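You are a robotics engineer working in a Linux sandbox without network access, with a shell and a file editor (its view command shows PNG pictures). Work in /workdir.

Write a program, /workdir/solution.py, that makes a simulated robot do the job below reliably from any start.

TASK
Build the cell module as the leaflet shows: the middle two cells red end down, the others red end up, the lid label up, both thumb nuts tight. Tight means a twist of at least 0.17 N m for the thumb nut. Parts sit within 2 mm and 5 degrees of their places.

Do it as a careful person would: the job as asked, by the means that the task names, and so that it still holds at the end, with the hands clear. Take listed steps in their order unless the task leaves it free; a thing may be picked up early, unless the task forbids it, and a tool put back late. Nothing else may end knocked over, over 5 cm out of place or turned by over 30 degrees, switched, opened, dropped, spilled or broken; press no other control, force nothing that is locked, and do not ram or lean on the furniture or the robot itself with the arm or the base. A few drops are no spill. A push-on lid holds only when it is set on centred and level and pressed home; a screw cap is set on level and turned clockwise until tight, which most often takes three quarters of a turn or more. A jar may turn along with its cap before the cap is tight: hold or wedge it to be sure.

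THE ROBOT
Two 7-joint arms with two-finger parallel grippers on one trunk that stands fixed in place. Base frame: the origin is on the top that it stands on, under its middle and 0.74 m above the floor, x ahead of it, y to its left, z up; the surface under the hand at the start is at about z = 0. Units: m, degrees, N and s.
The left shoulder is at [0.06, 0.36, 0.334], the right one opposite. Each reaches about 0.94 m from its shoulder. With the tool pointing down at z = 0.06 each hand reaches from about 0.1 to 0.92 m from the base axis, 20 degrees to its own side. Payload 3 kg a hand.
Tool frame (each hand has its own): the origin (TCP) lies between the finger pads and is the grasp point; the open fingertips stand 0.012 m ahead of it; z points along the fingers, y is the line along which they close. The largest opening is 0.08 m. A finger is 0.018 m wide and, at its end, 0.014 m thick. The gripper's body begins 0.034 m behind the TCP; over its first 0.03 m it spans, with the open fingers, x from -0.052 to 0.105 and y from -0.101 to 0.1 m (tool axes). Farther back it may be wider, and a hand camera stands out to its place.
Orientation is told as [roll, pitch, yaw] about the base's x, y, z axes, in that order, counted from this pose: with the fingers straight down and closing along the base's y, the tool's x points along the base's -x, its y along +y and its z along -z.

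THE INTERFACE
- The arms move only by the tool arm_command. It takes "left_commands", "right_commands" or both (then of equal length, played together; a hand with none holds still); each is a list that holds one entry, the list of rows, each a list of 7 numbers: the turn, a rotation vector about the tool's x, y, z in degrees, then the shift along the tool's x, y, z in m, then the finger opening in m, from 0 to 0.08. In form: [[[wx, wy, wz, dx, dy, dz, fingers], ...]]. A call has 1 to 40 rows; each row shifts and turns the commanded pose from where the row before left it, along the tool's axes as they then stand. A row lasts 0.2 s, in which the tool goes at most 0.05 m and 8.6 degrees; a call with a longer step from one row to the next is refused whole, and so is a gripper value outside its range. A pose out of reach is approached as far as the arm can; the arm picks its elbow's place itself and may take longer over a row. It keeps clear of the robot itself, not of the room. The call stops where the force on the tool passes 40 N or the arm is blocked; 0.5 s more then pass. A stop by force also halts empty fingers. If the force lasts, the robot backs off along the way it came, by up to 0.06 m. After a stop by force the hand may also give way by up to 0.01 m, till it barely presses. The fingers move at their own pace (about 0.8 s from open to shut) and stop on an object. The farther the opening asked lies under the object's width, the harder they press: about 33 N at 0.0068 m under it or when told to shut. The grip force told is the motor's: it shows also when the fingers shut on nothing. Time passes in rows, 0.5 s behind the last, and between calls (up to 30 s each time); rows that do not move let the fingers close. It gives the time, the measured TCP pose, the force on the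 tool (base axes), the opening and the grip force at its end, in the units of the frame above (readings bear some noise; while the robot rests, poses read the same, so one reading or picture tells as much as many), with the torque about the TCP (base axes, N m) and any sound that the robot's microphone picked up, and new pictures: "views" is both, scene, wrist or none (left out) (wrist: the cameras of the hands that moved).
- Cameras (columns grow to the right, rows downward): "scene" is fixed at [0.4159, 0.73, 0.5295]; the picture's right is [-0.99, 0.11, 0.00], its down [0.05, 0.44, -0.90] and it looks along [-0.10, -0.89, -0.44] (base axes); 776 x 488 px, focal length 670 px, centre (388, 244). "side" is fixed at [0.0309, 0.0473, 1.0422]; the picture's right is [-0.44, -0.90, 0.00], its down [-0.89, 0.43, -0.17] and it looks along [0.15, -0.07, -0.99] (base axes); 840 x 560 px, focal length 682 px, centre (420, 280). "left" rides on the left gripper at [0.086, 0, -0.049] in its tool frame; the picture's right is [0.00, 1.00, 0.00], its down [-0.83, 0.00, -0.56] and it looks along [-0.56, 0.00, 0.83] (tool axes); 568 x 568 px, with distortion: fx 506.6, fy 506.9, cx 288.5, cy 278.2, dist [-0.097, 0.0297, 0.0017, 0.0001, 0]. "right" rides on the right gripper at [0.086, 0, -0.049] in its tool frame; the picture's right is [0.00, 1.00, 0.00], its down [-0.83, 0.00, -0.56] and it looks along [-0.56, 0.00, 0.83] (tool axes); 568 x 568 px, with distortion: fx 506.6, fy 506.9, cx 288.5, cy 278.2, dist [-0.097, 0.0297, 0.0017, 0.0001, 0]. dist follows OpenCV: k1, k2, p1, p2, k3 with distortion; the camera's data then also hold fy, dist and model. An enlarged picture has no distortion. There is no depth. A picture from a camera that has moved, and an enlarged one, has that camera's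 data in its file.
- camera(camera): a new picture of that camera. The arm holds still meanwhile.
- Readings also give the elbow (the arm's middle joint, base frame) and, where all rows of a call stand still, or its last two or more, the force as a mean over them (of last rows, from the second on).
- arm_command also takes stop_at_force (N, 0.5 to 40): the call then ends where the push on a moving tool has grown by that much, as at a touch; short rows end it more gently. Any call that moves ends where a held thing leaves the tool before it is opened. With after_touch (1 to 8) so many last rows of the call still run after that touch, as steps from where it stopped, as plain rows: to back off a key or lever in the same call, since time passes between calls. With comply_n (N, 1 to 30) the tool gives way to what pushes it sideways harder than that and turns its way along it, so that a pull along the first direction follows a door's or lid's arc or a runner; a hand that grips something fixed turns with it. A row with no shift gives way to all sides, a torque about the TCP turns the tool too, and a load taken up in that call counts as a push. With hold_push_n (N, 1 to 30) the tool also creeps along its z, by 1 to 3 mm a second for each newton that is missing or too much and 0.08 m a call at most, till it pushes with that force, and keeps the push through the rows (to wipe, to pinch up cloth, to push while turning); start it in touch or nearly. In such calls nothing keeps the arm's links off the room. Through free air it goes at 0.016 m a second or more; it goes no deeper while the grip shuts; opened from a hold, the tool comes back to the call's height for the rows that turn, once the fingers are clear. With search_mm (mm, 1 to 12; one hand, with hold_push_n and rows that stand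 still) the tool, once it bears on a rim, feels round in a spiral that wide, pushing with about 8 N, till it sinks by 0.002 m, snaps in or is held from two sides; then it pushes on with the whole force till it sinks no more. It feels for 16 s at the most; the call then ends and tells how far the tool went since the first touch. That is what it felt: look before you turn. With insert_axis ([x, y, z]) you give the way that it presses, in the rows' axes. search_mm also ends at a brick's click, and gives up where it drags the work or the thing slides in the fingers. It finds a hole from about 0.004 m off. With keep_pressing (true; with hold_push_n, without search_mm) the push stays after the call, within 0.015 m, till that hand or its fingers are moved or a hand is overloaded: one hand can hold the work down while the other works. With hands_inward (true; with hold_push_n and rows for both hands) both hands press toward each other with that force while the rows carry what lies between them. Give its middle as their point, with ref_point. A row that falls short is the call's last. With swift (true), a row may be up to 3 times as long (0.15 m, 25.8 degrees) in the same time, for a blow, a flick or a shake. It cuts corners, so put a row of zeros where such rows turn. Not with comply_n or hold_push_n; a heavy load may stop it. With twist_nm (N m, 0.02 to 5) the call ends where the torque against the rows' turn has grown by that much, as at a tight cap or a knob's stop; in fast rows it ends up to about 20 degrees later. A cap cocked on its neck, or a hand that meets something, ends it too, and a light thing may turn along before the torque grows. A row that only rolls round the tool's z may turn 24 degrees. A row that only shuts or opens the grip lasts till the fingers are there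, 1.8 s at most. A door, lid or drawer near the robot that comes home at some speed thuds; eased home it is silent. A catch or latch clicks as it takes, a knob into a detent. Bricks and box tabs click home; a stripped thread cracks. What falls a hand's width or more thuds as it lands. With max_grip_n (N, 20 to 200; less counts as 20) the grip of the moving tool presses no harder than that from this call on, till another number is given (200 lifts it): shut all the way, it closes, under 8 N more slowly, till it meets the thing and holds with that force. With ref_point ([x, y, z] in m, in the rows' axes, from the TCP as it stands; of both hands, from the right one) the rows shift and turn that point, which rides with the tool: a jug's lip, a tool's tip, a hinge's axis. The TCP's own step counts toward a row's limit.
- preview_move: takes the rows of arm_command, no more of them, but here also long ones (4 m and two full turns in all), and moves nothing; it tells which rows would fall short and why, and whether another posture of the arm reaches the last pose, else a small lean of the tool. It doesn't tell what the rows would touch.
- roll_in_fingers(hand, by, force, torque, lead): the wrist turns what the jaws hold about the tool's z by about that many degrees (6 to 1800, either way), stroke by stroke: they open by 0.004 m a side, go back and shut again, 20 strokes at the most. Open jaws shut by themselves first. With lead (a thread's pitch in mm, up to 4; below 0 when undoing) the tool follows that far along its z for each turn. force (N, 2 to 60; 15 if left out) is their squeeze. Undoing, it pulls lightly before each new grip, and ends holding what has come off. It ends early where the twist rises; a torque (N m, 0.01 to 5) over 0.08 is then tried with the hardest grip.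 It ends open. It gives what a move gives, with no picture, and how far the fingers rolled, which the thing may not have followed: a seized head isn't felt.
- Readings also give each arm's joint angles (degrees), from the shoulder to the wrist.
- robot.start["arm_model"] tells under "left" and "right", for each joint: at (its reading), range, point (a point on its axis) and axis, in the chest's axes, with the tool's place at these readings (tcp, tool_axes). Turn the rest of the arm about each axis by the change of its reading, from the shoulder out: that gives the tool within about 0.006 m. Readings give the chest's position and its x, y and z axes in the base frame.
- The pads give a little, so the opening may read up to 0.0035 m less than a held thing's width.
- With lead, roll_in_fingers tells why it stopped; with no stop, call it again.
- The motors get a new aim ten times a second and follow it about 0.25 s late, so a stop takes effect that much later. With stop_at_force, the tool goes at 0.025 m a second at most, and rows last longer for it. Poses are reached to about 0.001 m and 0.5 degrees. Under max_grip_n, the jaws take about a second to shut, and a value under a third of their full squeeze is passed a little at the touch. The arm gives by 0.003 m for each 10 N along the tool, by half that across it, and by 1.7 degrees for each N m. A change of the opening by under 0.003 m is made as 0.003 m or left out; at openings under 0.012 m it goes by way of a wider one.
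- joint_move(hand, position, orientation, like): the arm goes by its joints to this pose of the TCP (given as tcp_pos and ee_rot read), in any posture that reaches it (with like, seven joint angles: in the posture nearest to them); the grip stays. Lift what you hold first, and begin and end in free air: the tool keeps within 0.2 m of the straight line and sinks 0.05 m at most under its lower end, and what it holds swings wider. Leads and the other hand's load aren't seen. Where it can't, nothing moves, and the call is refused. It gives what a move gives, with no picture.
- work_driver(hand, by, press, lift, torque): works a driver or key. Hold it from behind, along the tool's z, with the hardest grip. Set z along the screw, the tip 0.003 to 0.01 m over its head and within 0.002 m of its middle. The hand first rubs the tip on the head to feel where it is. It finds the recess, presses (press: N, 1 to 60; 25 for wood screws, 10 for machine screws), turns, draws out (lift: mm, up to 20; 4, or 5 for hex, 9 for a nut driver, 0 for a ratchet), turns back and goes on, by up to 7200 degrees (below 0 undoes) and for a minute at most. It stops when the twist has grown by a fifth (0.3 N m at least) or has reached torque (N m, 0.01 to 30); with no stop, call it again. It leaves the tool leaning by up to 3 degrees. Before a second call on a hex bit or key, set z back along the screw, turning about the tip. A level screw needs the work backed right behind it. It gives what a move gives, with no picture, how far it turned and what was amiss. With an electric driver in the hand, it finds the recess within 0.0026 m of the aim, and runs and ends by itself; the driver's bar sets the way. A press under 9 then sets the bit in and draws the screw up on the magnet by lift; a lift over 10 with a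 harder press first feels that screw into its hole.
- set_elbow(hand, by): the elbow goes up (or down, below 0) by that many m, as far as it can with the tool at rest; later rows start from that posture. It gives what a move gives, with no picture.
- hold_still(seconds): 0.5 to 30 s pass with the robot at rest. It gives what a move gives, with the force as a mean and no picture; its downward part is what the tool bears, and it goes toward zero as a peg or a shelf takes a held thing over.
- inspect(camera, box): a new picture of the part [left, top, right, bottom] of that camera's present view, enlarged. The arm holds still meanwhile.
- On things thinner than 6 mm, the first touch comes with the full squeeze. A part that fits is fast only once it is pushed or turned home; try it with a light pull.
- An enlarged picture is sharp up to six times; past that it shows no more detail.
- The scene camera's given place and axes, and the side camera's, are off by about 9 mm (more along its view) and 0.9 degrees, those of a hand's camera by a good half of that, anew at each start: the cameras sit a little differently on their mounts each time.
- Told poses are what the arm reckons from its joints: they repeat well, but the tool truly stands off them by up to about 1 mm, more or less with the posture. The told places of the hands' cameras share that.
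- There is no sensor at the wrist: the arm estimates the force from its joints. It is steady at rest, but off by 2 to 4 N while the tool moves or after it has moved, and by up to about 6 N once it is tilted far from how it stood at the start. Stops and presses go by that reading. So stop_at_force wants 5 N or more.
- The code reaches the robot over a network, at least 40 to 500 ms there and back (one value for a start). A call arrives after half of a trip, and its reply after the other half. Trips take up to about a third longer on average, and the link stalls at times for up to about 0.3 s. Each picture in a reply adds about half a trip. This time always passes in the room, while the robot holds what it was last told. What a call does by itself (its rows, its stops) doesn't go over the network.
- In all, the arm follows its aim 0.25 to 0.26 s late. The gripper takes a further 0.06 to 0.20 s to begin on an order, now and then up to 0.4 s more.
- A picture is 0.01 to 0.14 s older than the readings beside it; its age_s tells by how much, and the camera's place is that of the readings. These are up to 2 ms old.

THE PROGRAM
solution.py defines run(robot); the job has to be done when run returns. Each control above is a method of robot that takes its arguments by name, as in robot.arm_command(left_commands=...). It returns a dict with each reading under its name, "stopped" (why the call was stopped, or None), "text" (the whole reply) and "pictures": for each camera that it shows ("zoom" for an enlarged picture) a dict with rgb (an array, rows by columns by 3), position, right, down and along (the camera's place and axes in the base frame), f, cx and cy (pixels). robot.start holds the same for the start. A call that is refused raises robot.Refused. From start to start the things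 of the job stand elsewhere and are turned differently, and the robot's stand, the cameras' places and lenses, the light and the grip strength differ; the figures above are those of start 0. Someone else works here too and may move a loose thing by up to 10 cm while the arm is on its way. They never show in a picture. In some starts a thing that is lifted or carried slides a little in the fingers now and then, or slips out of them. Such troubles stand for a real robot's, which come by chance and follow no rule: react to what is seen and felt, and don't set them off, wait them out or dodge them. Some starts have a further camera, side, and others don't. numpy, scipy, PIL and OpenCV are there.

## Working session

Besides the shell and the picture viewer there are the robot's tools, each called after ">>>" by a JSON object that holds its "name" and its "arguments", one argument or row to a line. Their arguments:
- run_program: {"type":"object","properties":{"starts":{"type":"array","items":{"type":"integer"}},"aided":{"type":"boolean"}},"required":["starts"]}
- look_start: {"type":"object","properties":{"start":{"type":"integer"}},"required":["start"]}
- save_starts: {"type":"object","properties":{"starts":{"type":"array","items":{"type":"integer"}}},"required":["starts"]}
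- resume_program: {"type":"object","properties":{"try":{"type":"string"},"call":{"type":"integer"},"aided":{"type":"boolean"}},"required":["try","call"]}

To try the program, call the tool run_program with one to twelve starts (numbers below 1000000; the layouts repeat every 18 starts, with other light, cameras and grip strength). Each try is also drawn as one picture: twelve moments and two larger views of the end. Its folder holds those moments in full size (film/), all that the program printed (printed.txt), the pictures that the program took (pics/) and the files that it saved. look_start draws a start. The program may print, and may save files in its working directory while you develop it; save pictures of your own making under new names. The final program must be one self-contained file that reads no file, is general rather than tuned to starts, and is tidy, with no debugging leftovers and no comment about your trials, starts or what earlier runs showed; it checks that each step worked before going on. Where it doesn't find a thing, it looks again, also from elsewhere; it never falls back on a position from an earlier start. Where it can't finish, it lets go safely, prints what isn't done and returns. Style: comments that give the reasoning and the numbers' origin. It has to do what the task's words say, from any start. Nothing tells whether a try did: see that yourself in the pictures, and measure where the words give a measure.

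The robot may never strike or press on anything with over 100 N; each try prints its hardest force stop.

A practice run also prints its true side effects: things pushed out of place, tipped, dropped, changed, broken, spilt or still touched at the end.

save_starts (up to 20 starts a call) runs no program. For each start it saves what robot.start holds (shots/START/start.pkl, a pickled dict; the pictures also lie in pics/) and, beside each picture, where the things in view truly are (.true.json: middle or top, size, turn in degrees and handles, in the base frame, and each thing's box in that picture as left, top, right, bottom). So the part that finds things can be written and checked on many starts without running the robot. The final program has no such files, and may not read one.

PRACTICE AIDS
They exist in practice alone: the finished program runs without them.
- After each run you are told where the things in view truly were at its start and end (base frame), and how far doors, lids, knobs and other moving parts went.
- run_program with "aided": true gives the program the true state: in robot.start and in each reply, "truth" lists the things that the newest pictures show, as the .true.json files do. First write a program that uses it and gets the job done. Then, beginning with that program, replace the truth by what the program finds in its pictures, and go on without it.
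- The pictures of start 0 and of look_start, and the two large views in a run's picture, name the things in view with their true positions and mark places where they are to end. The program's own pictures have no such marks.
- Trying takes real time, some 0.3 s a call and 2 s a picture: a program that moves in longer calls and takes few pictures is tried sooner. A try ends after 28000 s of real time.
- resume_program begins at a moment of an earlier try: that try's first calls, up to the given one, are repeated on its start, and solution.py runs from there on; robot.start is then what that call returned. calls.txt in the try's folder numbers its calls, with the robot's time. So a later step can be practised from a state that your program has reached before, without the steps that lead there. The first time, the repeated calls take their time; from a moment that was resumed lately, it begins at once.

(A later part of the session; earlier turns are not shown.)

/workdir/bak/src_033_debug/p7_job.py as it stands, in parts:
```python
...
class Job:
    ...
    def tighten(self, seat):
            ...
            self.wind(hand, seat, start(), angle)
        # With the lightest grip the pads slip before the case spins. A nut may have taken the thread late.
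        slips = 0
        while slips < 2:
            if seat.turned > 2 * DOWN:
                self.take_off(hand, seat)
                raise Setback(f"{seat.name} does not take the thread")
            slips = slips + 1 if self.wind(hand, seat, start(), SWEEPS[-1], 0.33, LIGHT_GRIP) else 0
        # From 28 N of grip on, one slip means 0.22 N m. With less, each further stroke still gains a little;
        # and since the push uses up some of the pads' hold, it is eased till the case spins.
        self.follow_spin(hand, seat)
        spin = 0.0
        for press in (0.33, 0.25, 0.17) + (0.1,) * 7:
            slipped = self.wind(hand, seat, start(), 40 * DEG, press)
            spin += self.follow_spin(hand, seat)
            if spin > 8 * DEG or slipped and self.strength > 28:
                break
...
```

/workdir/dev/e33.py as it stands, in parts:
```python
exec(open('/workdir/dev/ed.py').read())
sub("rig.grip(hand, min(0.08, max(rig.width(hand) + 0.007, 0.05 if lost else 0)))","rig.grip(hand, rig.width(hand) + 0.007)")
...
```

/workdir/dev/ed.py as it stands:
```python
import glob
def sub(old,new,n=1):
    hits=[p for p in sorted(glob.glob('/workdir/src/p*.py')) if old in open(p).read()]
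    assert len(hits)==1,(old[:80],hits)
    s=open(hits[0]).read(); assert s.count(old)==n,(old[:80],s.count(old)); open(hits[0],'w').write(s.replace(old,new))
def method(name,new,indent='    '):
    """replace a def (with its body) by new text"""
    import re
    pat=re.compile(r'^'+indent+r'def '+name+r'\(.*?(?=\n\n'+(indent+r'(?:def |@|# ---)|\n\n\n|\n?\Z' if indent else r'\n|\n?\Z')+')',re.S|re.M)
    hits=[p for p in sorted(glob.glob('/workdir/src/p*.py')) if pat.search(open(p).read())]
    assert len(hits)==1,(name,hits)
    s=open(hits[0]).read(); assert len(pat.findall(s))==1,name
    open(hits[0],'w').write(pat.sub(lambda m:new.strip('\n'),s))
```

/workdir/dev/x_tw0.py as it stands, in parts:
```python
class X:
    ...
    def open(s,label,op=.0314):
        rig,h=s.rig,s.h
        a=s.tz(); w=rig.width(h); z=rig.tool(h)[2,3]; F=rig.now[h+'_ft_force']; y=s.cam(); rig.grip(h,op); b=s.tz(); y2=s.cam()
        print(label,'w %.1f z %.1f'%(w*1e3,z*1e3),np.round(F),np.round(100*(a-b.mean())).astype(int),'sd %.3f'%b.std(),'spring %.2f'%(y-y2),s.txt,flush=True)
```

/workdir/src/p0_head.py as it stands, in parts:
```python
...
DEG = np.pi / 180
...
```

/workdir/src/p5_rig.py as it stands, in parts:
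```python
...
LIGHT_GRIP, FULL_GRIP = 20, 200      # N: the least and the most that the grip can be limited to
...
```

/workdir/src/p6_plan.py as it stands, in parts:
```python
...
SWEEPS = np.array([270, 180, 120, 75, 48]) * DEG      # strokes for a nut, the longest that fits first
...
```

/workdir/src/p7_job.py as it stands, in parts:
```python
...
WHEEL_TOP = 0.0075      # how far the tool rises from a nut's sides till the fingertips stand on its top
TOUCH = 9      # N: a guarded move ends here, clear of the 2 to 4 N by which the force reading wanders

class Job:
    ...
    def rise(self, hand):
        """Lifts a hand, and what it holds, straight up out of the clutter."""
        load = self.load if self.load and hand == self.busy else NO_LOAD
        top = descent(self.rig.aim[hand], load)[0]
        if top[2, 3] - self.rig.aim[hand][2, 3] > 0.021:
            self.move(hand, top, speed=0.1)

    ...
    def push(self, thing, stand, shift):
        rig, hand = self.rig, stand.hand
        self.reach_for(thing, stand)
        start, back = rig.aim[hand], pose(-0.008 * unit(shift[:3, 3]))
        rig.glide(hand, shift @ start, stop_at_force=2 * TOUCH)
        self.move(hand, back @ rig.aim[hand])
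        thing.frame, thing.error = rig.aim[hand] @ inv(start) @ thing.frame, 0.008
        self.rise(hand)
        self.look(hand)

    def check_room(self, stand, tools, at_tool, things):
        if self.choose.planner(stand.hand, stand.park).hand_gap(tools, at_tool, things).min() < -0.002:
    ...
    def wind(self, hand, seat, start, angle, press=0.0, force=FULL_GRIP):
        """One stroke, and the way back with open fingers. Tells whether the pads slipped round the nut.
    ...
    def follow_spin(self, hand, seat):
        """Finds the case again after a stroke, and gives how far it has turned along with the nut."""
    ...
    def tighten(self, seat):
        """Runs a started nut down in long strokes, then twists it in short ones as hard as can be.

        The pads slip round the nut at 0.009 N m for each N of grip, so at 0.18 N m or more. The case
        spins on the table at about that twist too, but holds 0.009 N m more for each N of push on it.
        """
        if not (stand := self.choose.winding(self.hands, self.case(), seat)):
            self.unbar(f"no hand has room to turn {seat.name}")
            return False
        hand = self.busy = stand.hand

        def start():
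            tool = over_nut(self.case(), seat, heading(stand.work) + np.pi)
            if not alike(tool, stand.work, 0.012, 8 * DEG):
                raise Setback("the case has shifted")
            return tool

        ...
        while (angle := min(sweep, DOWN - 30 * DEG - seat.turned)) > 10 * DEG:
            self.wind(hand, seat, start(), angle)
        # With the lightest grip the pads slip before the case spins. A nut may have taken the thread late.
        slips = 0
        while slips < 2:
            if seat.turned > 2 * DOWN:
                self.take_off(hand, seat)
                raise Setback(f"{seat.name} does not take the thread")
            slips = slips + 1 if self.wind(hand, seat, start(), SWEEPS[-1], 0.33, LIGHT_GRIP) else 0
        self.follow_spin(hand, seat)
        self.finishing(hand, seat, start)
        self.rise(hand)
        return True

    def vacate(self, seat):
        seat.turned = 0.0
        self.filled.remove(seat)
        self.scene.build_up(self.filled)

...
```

>>> {"name": "run_program", "arguments": {
  "starts": [24,60,83,85,104,75],
  "aided": true
}}

```text
start 24: the program ran to its end; ended at 1196 s after 779 calls; force stops 0; side effects: none; picture: runs/043_start24/film.png
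truly, at the start (base frame, m): cell case middle [0.245, 0.081, 0.051], turned -86.0 degrees; battery cell middle [0.033, 0.161, 0.035], turned 161.0 degrees; battery cell middle [0.228, 0.259, 0.041], turned -92.0 degrees; battery cell middle [0.28, 0.307, 0.041], turned -92.0 degrees; battery cell middle [0.227, 0.209, 0.041], turned -92.0 degrees; battery cell middle [0.278, 0.257, 0.041], turned -92.0 degrees; battery cell middle [0.329, 0.057, 0.035], turned -39.0 degrees; contact plate middle [0.117, -0.201, 0.004], turned 147.0 degrees; module lid middle [0.297, -0.116, 0.006], turned -131.0 degrees; thumb nut middle [0.317, 0.131, 0.007], turned -9.0 degrees; thumb nut middle [0.387, -0.013, 0.007], turned 101.0 degrees; leaflet middle [0.519, -0.081, 0.133], turned -89.0 degrees; cell block middle [0.253, 0.258, 0.012], turned -92.0 degrees
truly, at the end (base frame, m): cell case middle [0.239, 0.071, 0.051], turned -90.0 degrees; battery cell middle [0.252, 0.046, 0.039], turned 116.0 degrees; battery cell middle [0.251, 0.096, 0.039], turned -137.0 degrees; battery cell middle [0.252, 0.071, 0.039], turned -137.0 degrees; battery cell middle [0.227, 0.071, 0.039], turned -92.0 degrees; battery cell middle [0.226, 0.046, 0.039], turned -137.0 degrees; battery cell middle [0.226, 0.096, 0.039], turned -159.0 degrees; contact plate middle [0.239, 0.072, 0.078], turned -91.0 degrees; module lid middle [0.239, 0.071, 0.088], turned 90.0 degrees; thumb nut middle [0.239, 0.12, 0.1], turned 113.0 degrees; thumb nut middle [0.239, 0.022, 0.1], turned 63.0 degrees
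The module is built and both nuts are tight.

start 60: the program ran to its end; ended at 1363 s after 810 calls; force stops 0; side effects: none; picture: runs/043_start60/film.png
truly, at the start (base frame, m): cell case middle [0.245, 0.082, 0.051], turned -86.0 degrees; battery cell middle [0.033, 0.161, 0.035], turned 161.0 degrees; battery cell middle [0.228, 0.259, 0.041], turned -92.0 degrees; battery cell middle [0.28, 0.307, 0.041], turned -92.0 degrees; battery cell middle [0.227, 0.209, 0.041], turned -92.0 degrees; battery cell middle [0.278, 0.257, 0.041], turned -92.0 degrees; battery cell middle [0.329, 0.057, 0.035], turned -39.0 degrees; contact plate middle [0.117, -0.201, 0.004], turned 147.0 degrees; module lid middle [0.297, -0.116, 0.006], turned -131.0 degrees; thumb nut middle [0.316, 0.131, 0.007], turned -9.0 degrees; thumb nut middle [0.387, -0.013, 0.007], turned 101.0 degrees; leaflet middle [0.519, -0.081, 0.133], turned -89.0 degrees; cell block middle [0.253, 0.258, 0.012], turned -92.0 degrees
truly, at the end (base frame, m): cell case middle [0.25, 0.098, 0.051], turned -97.0 degrees; battery cell middle [0.234, 0.074, 0.039], turned 154.0 degrees; battery cell middle [0.265, 0.121, 0.039], turned -156.0 degrees; battery cell middle [0.262, 0.096, 0.039], turned -144.0 degrees; battery cell middle [0.237, 0.099, 0.039], turned -99.0 degrees; battery cell middle [0.259, 0.071, 0.039], turned -112.0 degrees; battery cell middle [0.24, 0.124, 0.039], turned -166.0 degrees; contact plate middle [0.25, 0.098, 0.078], turned 82.0 degrees; module lid middle [0.25, 0.098, 0.088], turned -98.0 degrees; thumb nut middle [0.256, 0.146, 0.1], turned 97.0 degrees; thumb nut middle [0.244, 0.049, 0.1], turned -84.0 degrees
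The module is built and both nuts are tight.

start 83: the program ran to its end; ended at 1333 s after 921 calls; force stops 1, the hardest at 40 N; side effects: none; picture: runs/043_start83/film.png
truly, at the start (base frame, m): cell case middle [0.174, -0.067, 0.051], turned 115.0 degrees; battery cell middle [0.253, 0.255, 0.035], turned 67.0 degrees; battery cell middle [0.332, 0.154, 0.041], turned -86.0 degrees; battery cell middle [0.378, 0.208, 0.041], turned -86.0 degrees; battery cell middle [0.335, 0.104, 0.041], turned -86.0 degrees; battery cell middle [0.382, 0.158, 0.041], turned -86.0 degrees; battery cell middle [0.438, 0.103, 0.035], turned -104.0 degrees; contact plate middle [0.151, -0.229, 0.004], turned -41.0 degrees; module lid middle [0.304, -0.202, 0.006], turned 73.0 degrees; thumb nut middle [0.317, -0.07, 0.007], turned 51.0 degrees; thumb nut middle [0.407, -0.169, 0.007], turned -100.0 degrees; leaflet middle [0.592, -0.008, 0.133], turned -97.0 degrees; cell block middle [0.357, 0.156, 0.012], turned -86.0 degrees
truly, at the end (base frame, m): cell case middle [0.273, -0.06, 0.051], turned -2.0 degrees; battery cell middle [0.247, -0.071, 0.039], turned -70.0 degrees; battery cell middle [0.248, -0.046, 0.039], turned 121.0 degrees; battery cell middle [0.272, -0.072, 0.039], turned 121.0 degrees; battery cell middle [0.273, -0.047, 0.039], turned 122.0 degrees; battery cell middle [0.299, -0.049, 0.039], turned 61.0 degrees; battery cell middle [0.297, -0.074, 0.039], turned 76.0 degrees; contact plate middle [0.272, -0.06, 0.078], turned 178.0 degrees; module lid middle [0.272, -0.06, 0.088], turned -2.0 degrees; thumb nut middle [0.322, -0.062, 0.1], turned 52.0 degrees; thumb nut middle [0.224, -0.058, 0.1], turned -147.0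 degrees
cell 3: a move was stopped: stopped in row 4 (right hand): the held thing left the tool; the commanded pose is now the measured one; trying again
cell 5: a move was stopped: stopped in row 4 (left hand): the held thing left the tool; the commanded pose is now the measured one; trying again
nut 1: the case has shifted; trying again
The module is built and both nuts are tight.

start 85: the program ran to its end; ended at 1349 s after 981 calls; force stops 0; side effects: none; picture: runs/043_start85/film.png
truly, at the start (base frame, m): cell case middle [0.222, -0.132, 0.051], turned -78.0 degrees; battery cell middle [0.116, 0.168, 0.035], turned -179.0 degrees; battery cell middle [0.304, 0.19, 0.041], turned -89.0 degrees; battery cell middle [0.353, 0.241, 0.041], turned -89.0 degrees; battery cell middle [0.305, 0.14, 0.041], turned -89.0 degrees; battery cell middle [0.354, 0.191, 0.041], turned -89.0 degrees; battery cell middle [0.429, 0.07, 0.035], turned 151.0 degrees; contact plate middle [0.186, 0.042, 0.004], turned -48.0 degrees; module lid middle [0.32, -0.068, 0.006], turned -100.0 degrees; thumb nut middle [0.4, -0.011, 0.007], turned -85.0 degrees; thumb nut middle [0.41, -0.139, 0.007], turned 59.0 degrees; leaflet middle [0.571, -0.086, 0.133], turned -93.0 degrees; cell block middle [0.329, 0.191, 0.012], turned -89.0 degrees
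truly, at the end (base frame, m): cell case middle [0.224, -0.131, 0.051], turned -153.0 degrees; battery cell middle [0.196, -0.131, 0.039], turned -138.0 degrees; battery cell middle [0.252, -0.131, 0.039], turned 150.0 degrees; battery cell middle [0.218, -0.12, 0.039], turned 104.0 degrees; battery cell middle [0.229, -0.143, 0.039], turned 150.0 degrees; battery cell middle [0.241, -0.109, 0.039], turned 118.0 degrees; battery cell middle [0.207, -0.154, 0.039], turned -31.0 degrees; contact plate middle [0.224, -0.131, 0.078], turned -154.0 degrees; module lid middle [0.224, -0.131, 0.088], turned -154.0 degrees; thumb nut middle [0.18, -0.153, 0.1], turned 120.0 degrees; thumb nut middle [0.268, -0.109, 0.1], turned -43.0 degrees
nut 2: the case has shifted; trying again
nut 2: the case has shifted; trying again
The module is built and both nuts are tight.

start 104: the program ran to its end; ended at 1112 s after 738 calls; force stops 4, the hardest at 40 N; side effects: none; picture: runs/043_start104/film.png
truly, at the start (base frame, m): cell case middle [0.221, -0.041, 0.051], turned -25.0 degrees; battery cell middle [0.118, 0.224, 0.035], turned 122.0 degrees; battery cell middle [0.307, 0.155, 0.041], turned -87.0 degrees; battery cell middle [0.355, 0.207, 0.041], turned -87.0 degrees; battery cell middle [0.309, 0.105, 0.041], turned -87.0 degrees; battery cell middle [0.357, 0.157, 0.041], turned -87.0 degrees; battery cell middle [0.415, 0.053, 0.035], turned -81.0 degrees; contact plate middle [0.196, -0.209, 0.004], turned 103.0 degrees; module lid middle [0.406, -0.232, 0.006], turned -54.0 degrees; thumb nut middle [0.396, -0.035, 0.007], turned 147.0 degrees; thumb nut middle [0.424, -0.104, 0.007], turned -7.0 degrees; leaflet middle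 [0.582, 0.107, 0.133], turned -87.0 degrees; cell block middle [0.332, 0.156, 0.012], turned -87.0 degrees
truly, at the end (base frame, m): cell case middle [0.23, -0.038, 0.051], turned -58.0 degrees; battery cell middle [0.254, -0.053, 0.039], turned 138.0 degrees; battery cell middle [0.232, -0.066, 0.039], turned -177.0 degrees; battery cell middle [0.219, -0.044, 0.039], turned -143.0 degrees; battery cell middle [0.24, -0.031, 0.039], turned -116.0 degrees; battery cell middle [0.206, -0.023, 0.039], turned 169.0 degrees; battery cell middle [0.227, -0.01, 0.039], turned -140.0 degrees; contact plate middle [0.229, -0.037, 0.078], turned 121.0 degrees; module lid middle [0.229, -0.037, 0.088], turned -59.0 degrees; thumb nut middle [0.204, 0.004, 0.1], turned -102.0 degrees; thumb nut middle [0.255, -0.079, 0.1], turned -31.0 degrees
The module is built and both nuts are tight.

start 75: the program ran to its end; ended at 1486 s after 1021 calls; force stops 0; side effects: none; picture: runs/043_start75/film.png
truly, at the start (base frame, m): cell case middle [0.285, -0.055, 0.051], turned -91.0 degrees; battery cell middle [0.308, 0.225, 0.041], turned -97.0 degrees; battery cell middle [0.364, 0.269, 0.041], turned -97.0 degrees; battery cell middle [0.302, 0.176, 0.041], turned -97.0 degrees; battery cell middle [0.358, 0.219, 0.041], turned -97.0 degrees; battery cell middle [0.437, 0.116, 0.035], turned 167.0 degrees; contact plate middle [0.21, -0.252, 0.004], turned 65.0 degrees; module lid middle [0.358, -0.243, 0.006], turned 76.0 degrees; thumb nut middle [0.279, 0.093, 0.007], turned -135.0 degrees; thumb nut middle [0.429, 0.012, 0.007], turned 61.0 degrees; leaflet middle [0.59, -0.085, 0.133], turned -89.0 degrees; cell block middle [0.333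, 0.222, 0.012], turned -97.0 degrees
truly, at the end (base frame, m): cell case middle [0.277, -0.018, 0.051], turned -103.0 degrees; battery cell middle [0.294, 0.004, 0.039], turned -69.0 degrees; battery cell middle [0.259, -0.039, 0.039], turned 114.0 degrees; battery cell middle [0.289, -0.021, 0.039], turned -161.0 degrees; battery cell middle [0.264, -0.015, 0.039], turned -125.0 degrees; battery cell middle [0.271, 0.009, 0.039], turned 130.0 degrees; battery cell middle [0.283, -0.045, 0.039], turned 49.0 degrees; contact plate middle [0.276, -0.018, 0.078], turned 77.0 degrees; module lid middle [0.276, -0.018, 0.088], turned 77.0 degrees; thumb nut middle [0.288, 0.03, 0.1], turned -67.0 degrees; thumb nut middle [0.266, -0.066, 0.1], turned 65.0 degrees
nut 1: the case has shifted; trying again
nut 1: the case has shifted; trying again
The module is built and both nuts are tight.
```

```bash
cd /workdir; for d in runs/043_*; do echo "== ${d##*start}"; cat $d/log.txt; done
```

```text
== 104
nut 1 left g17 P7 +0 +3 +4 +4(c6) | hold15 +4 +5 +5 +6F +6F | F8 +6 +6 +6 +6F +6
nut 2 left g21 P7 +0(c5) +1 +2(c7) +2(c6) | F8 +2 +2 +2 +2 +2 | F5q +2 +2 +2 +2 +2
== 24
nut 1 right g20 hiPslow +1 +1 +2 +2 | F8 +2 +2 +2 +2 +2 | F5q +2 +2 +2 +2 +3
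nut 2 right g21 hiPslow +1 +1 +1 +1 | F5q +2 +2 +3 +4 +5 | hold15 +7 +7 +7 +7S(c13) +7
== 60
nut 1 right g22 hiPslow +0 +1 +2 +2 | hold15 +2 +2 +2 +3 +3 | F8 +3 +3 +3 +3 +3
nut 2 right g22 hiPslow +1 +0 +0 +0 | F8 +0 +0 +0 +1 +1 | F5q +1 +1 +2 +2 +2
== 75
nut 1 right g17 hiPslow +0 +0 +0 +0 | hold15 +0 +0 +1 +1 +2 | F8 +2 +3 +3 +3 +4
nut 2 left g18 hiPslow +0 +0 +0 -1 | F8 +0 +0 +0 +0 +0 | F5q +1 +1 +1 +1 +1
== 83
nut 1 right g22 P7 -1 +0 +0(c13) +0(c5) | hold15 +0 +1 +1(c9) +1 +1F | F8 +1 +0 +1 +1 +1
nut 2 left g22 P7 +3(c6) +3(c15) +3(c8) +4 | F8 +4 +5 +5 +5 +5 | F5q +5 +5 +5 +5 +6
== 85
nut 1 left g22 hiPslow +1 +1 +2 +2 | F5q +3 +3 +4 +4 +4 | hold15 +3 +4 +4 +4 +4
nut 2 left g22 P7 +0(c4) +0 +0(c4) +1 | hold15 +1 +1 +1(c45) +1 +1 | F8 +1 +1 +1S(c47) +1(c16) +1(c3)
```

```bash
cd /workdir; cp bak/src_033_debug/p7_job.py src/p7_job.py; grep -n "class Seat" -A22 src/p6_plan.py; python3 - <<'E'
exec(open('/workdir/dev/ed.py').read())
s=open('/workdir/src/p7_job.py').read()
a=s.index("        # From 28 N of grip on, one slip"); b=s.index("        self.rise(hand)\n        return True\n\n    def vacate")
s=s[:a]+'''        # At the full grip, a further stroke gains about as much as 0.5 to 1 N more of grip would. So a weak
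        # grip gets more strokes, till they are worth some 30 N; but the case isn't let spin far.
        self.follow_spin(hand, seat)
        spin = 0.0
        while seat.hard_strokes < max(2, 34 - self.strength) and spin < 25 * DEG:
            self.wind(hand, seat, start(), 40 * DEG, PRESS)
            seat.hard_strokes += 1
            spin += self.follow_spin(hand, seat)
'''+s[b:]
open('/workdir/src/p7_job.py','w').write(s)
sub('''        The pads slip round the nut at 0.009 N m for each N of grip, so at 0.18 N m or more. The case
        spins on the table at about that twist too, but holds 0.009 N m more for each N of push on it.
''','''        By the wrist's twist reading, the pads slip round the nut at about 0.009 N m for each N of grip, so
        at 0.18 N m or more. The case spins on the table at about that twist too, unless it is pushed down.
''')
sub("start(), SWEEPS[-1], 0.33, LIGHT_GRIP)","start(), SWEEPS[-1], PRESS, LIGHT_GRIP)")
sub('''TOUCH = 9 ''','''PRESS = 0.33      # the push on a nut as a share of the grip: at 0.4 the pads would slide down it
TOUCH = 9 ''')
sub("        seat.turned = 0.0\n        self.filled.remove","        seat.turned, seat.hard_strokes = 0.0, 0\n        self.filled.remove")
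E
sed -n '/def wind/,/def follow_spin/p' src/p7_job.py
```

```text
6:class Seat:
7-    """Where a part belongs in the case's frame, and heights above that: those to bring it down to,
8-    the best first, and the one under which it has surely found its way and may be let go."""
9-    name: str
10-    kind: Kind
11-    frame: np.ndarray
12-    drops: tuple
13-    clear_at: float
14-    turned: float = 0.0      # of a nut: how far it has been screwed on
15-
16-    @property
17-    def now(self):
18-        """Where the part should be by now."""
19-        return raised(self.frame, THREAD * max(0, 1 - self.turned / DOWN) * (self.kind is NUT))
20-
21-
22-PITCH, THREAD = 0.001, 0.006      # a nut takes the thread 6 mm above the lid and sinks 1 mm a turn
23-DOWN = 2 * np.pi * THREAD / PITCH
24-
25-
26-def leaflet_seats():
27-    """The seats in the leaflet's order.
28-
    def wind(self, hand, seat, start, angle, press=0.0, force=FULL_GRIP):
        """One stroke, and the way back with open fingers. Tells whether the pads slipped round the nut.

        press is the push on the nut, as a share of the grip force. The arm's give turns it into a way.
        Under that push, pads that slip round also slide down, by 2 mm or more; else by about 0.5 mm.
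        """
        rig = self.rig
        self.move(hand, start)
        rig.grip(hand, 0, force)
        if abs(rig.width(hand) - 0.005) < 0.002:      # the fingers have closed on the bare post
            self.vacate(seat)
        if abs(rig.width(hand) - NUT.width) > 0.002:
            raise Setback(f"{seat.name} is not between the fingers")
        self.strength = rig.now[hand + "_grip_force"]
        if press:
            self.move(hand, raised(start, -press * self.strength * GIVE))
        height, seat.turned = rig.tool(hand)[2, 3], seat.turned + angle
        rig.roll(hand, angle, PITCH * angle / (2 * np.pi))
        slide = height - rig.tool(hand)[2, 3]
        rig.grip(hand, open_for(NUT, True))
        self.move(hand, start @ pose(axes=turn(2, angle)))
        rig.roll(hand, -angle)
        self.slide = slide
        return slide > 0.0014

    def follow_spin(self, hand, seat):
```

```bash
cd /workdir && ls && cat dev/build.sh && grep -n "class Seat" -A 30 src/p6_plan.py && grep -n "self.taken\|self.note\|self.slide = \|hard_strokes\|PRESS" src/*.py
```

```text
__pycache__
bak
dev
pics
runs
shots
solution.py
src
start0
tools_layout.py
v
#!/bin/bash
cd /workdir; cat src/p*.py "$@" > solution.py; python3 -m py_compile solution.py && wc -l solution.py
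6:class Seat:
7-    """Where a part belongs in the case's frame, and heights above that: those to bring it down to,
8-    the best first, and the one under which it has surely found its way and may be let go."""
9-    name: str
10-    kind: Kind
11-    frame: np.ndarray
12-    drops: tuple
13-    clear_at: float
14-    turned: float = 0.0      # of a nut: how far it has been screwed on
15-
16-    @property
17-    def now(self):
18-        """Where the part should be by now."""
19-        return raised(self.frame, THREAD * max(0, 1 - self.turned / DOWN) * (self.kind is NUT))
20-
21-
22-PITCH, THREAD = 0.001, 0.006      # a nut takes the thread 6 mm above the lid and sinks 1 mm a turn
23-DOWN = 2 * np.pi * THREAD / PITCH
24-
25-
26-def leaflet_seats():
27-    """The seats in the leaflet's order.
28-
29-    A cell is let go 18 mm deep in its pocket, 40 mm deep itself, since the fingers must stay above its
30-    neighbours. One that jams because it is held askew slides home by itself from 6 mm deep on.
31-    """
32-    cells = [Seat(f"cell {k + 1}", CELL, pose(np.array([x, y, 38.5]) * MM, FLIP if x == 0 else np.eye(3)),
33-                  (0.022, 0.03), 0.0335) for k, (x, y) in enumerate(POCKETS)]
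34-    slabs = [Seat(f"the {kind.name}", kind, pose(UP * z), (0.0,), 0.003)
35-             for kind, z in ((PLATE, 0.0735), (LID, 0.0815))]
36-    nuts = [Seat(f"nut {k + 1}", NUT, pose((x * MM, 0, 0.0935)), (THREAD,), THREAD + 0.0017)
src/p7_job.py:13:PRESS = 0.33      # the push on a nut as a share of the grip: at 0.4 the pads would slide down it
src/p7_job.py:314:        self.taken = best.worth, unmoved.worth, (best.thing.place - planned.place) @ along
src/p7_job.py:498:                self.note = worths
src/p7_job.py:535:        self.slide = slide
src/p7_job.py:583:            slips = slips + 1 if self.wind(hand, seat, start(), SWEEPS[-1], PRESS, LIGHT_GRIP) else 0
src/p7_job.py:588:        while seat.hard_strokes < max(2, 34 - self.strength) and spin < 25 * DEG:
src/p7_job.py:589:            self.wind(hand, seat, start(), 40 * DEG, PRESS)
src/p7_job.py:590:            seat.hard_strokes += 1
src/p7_job.py:596:        seat.turned, seat.hard_strokes = 0.0, 0
```

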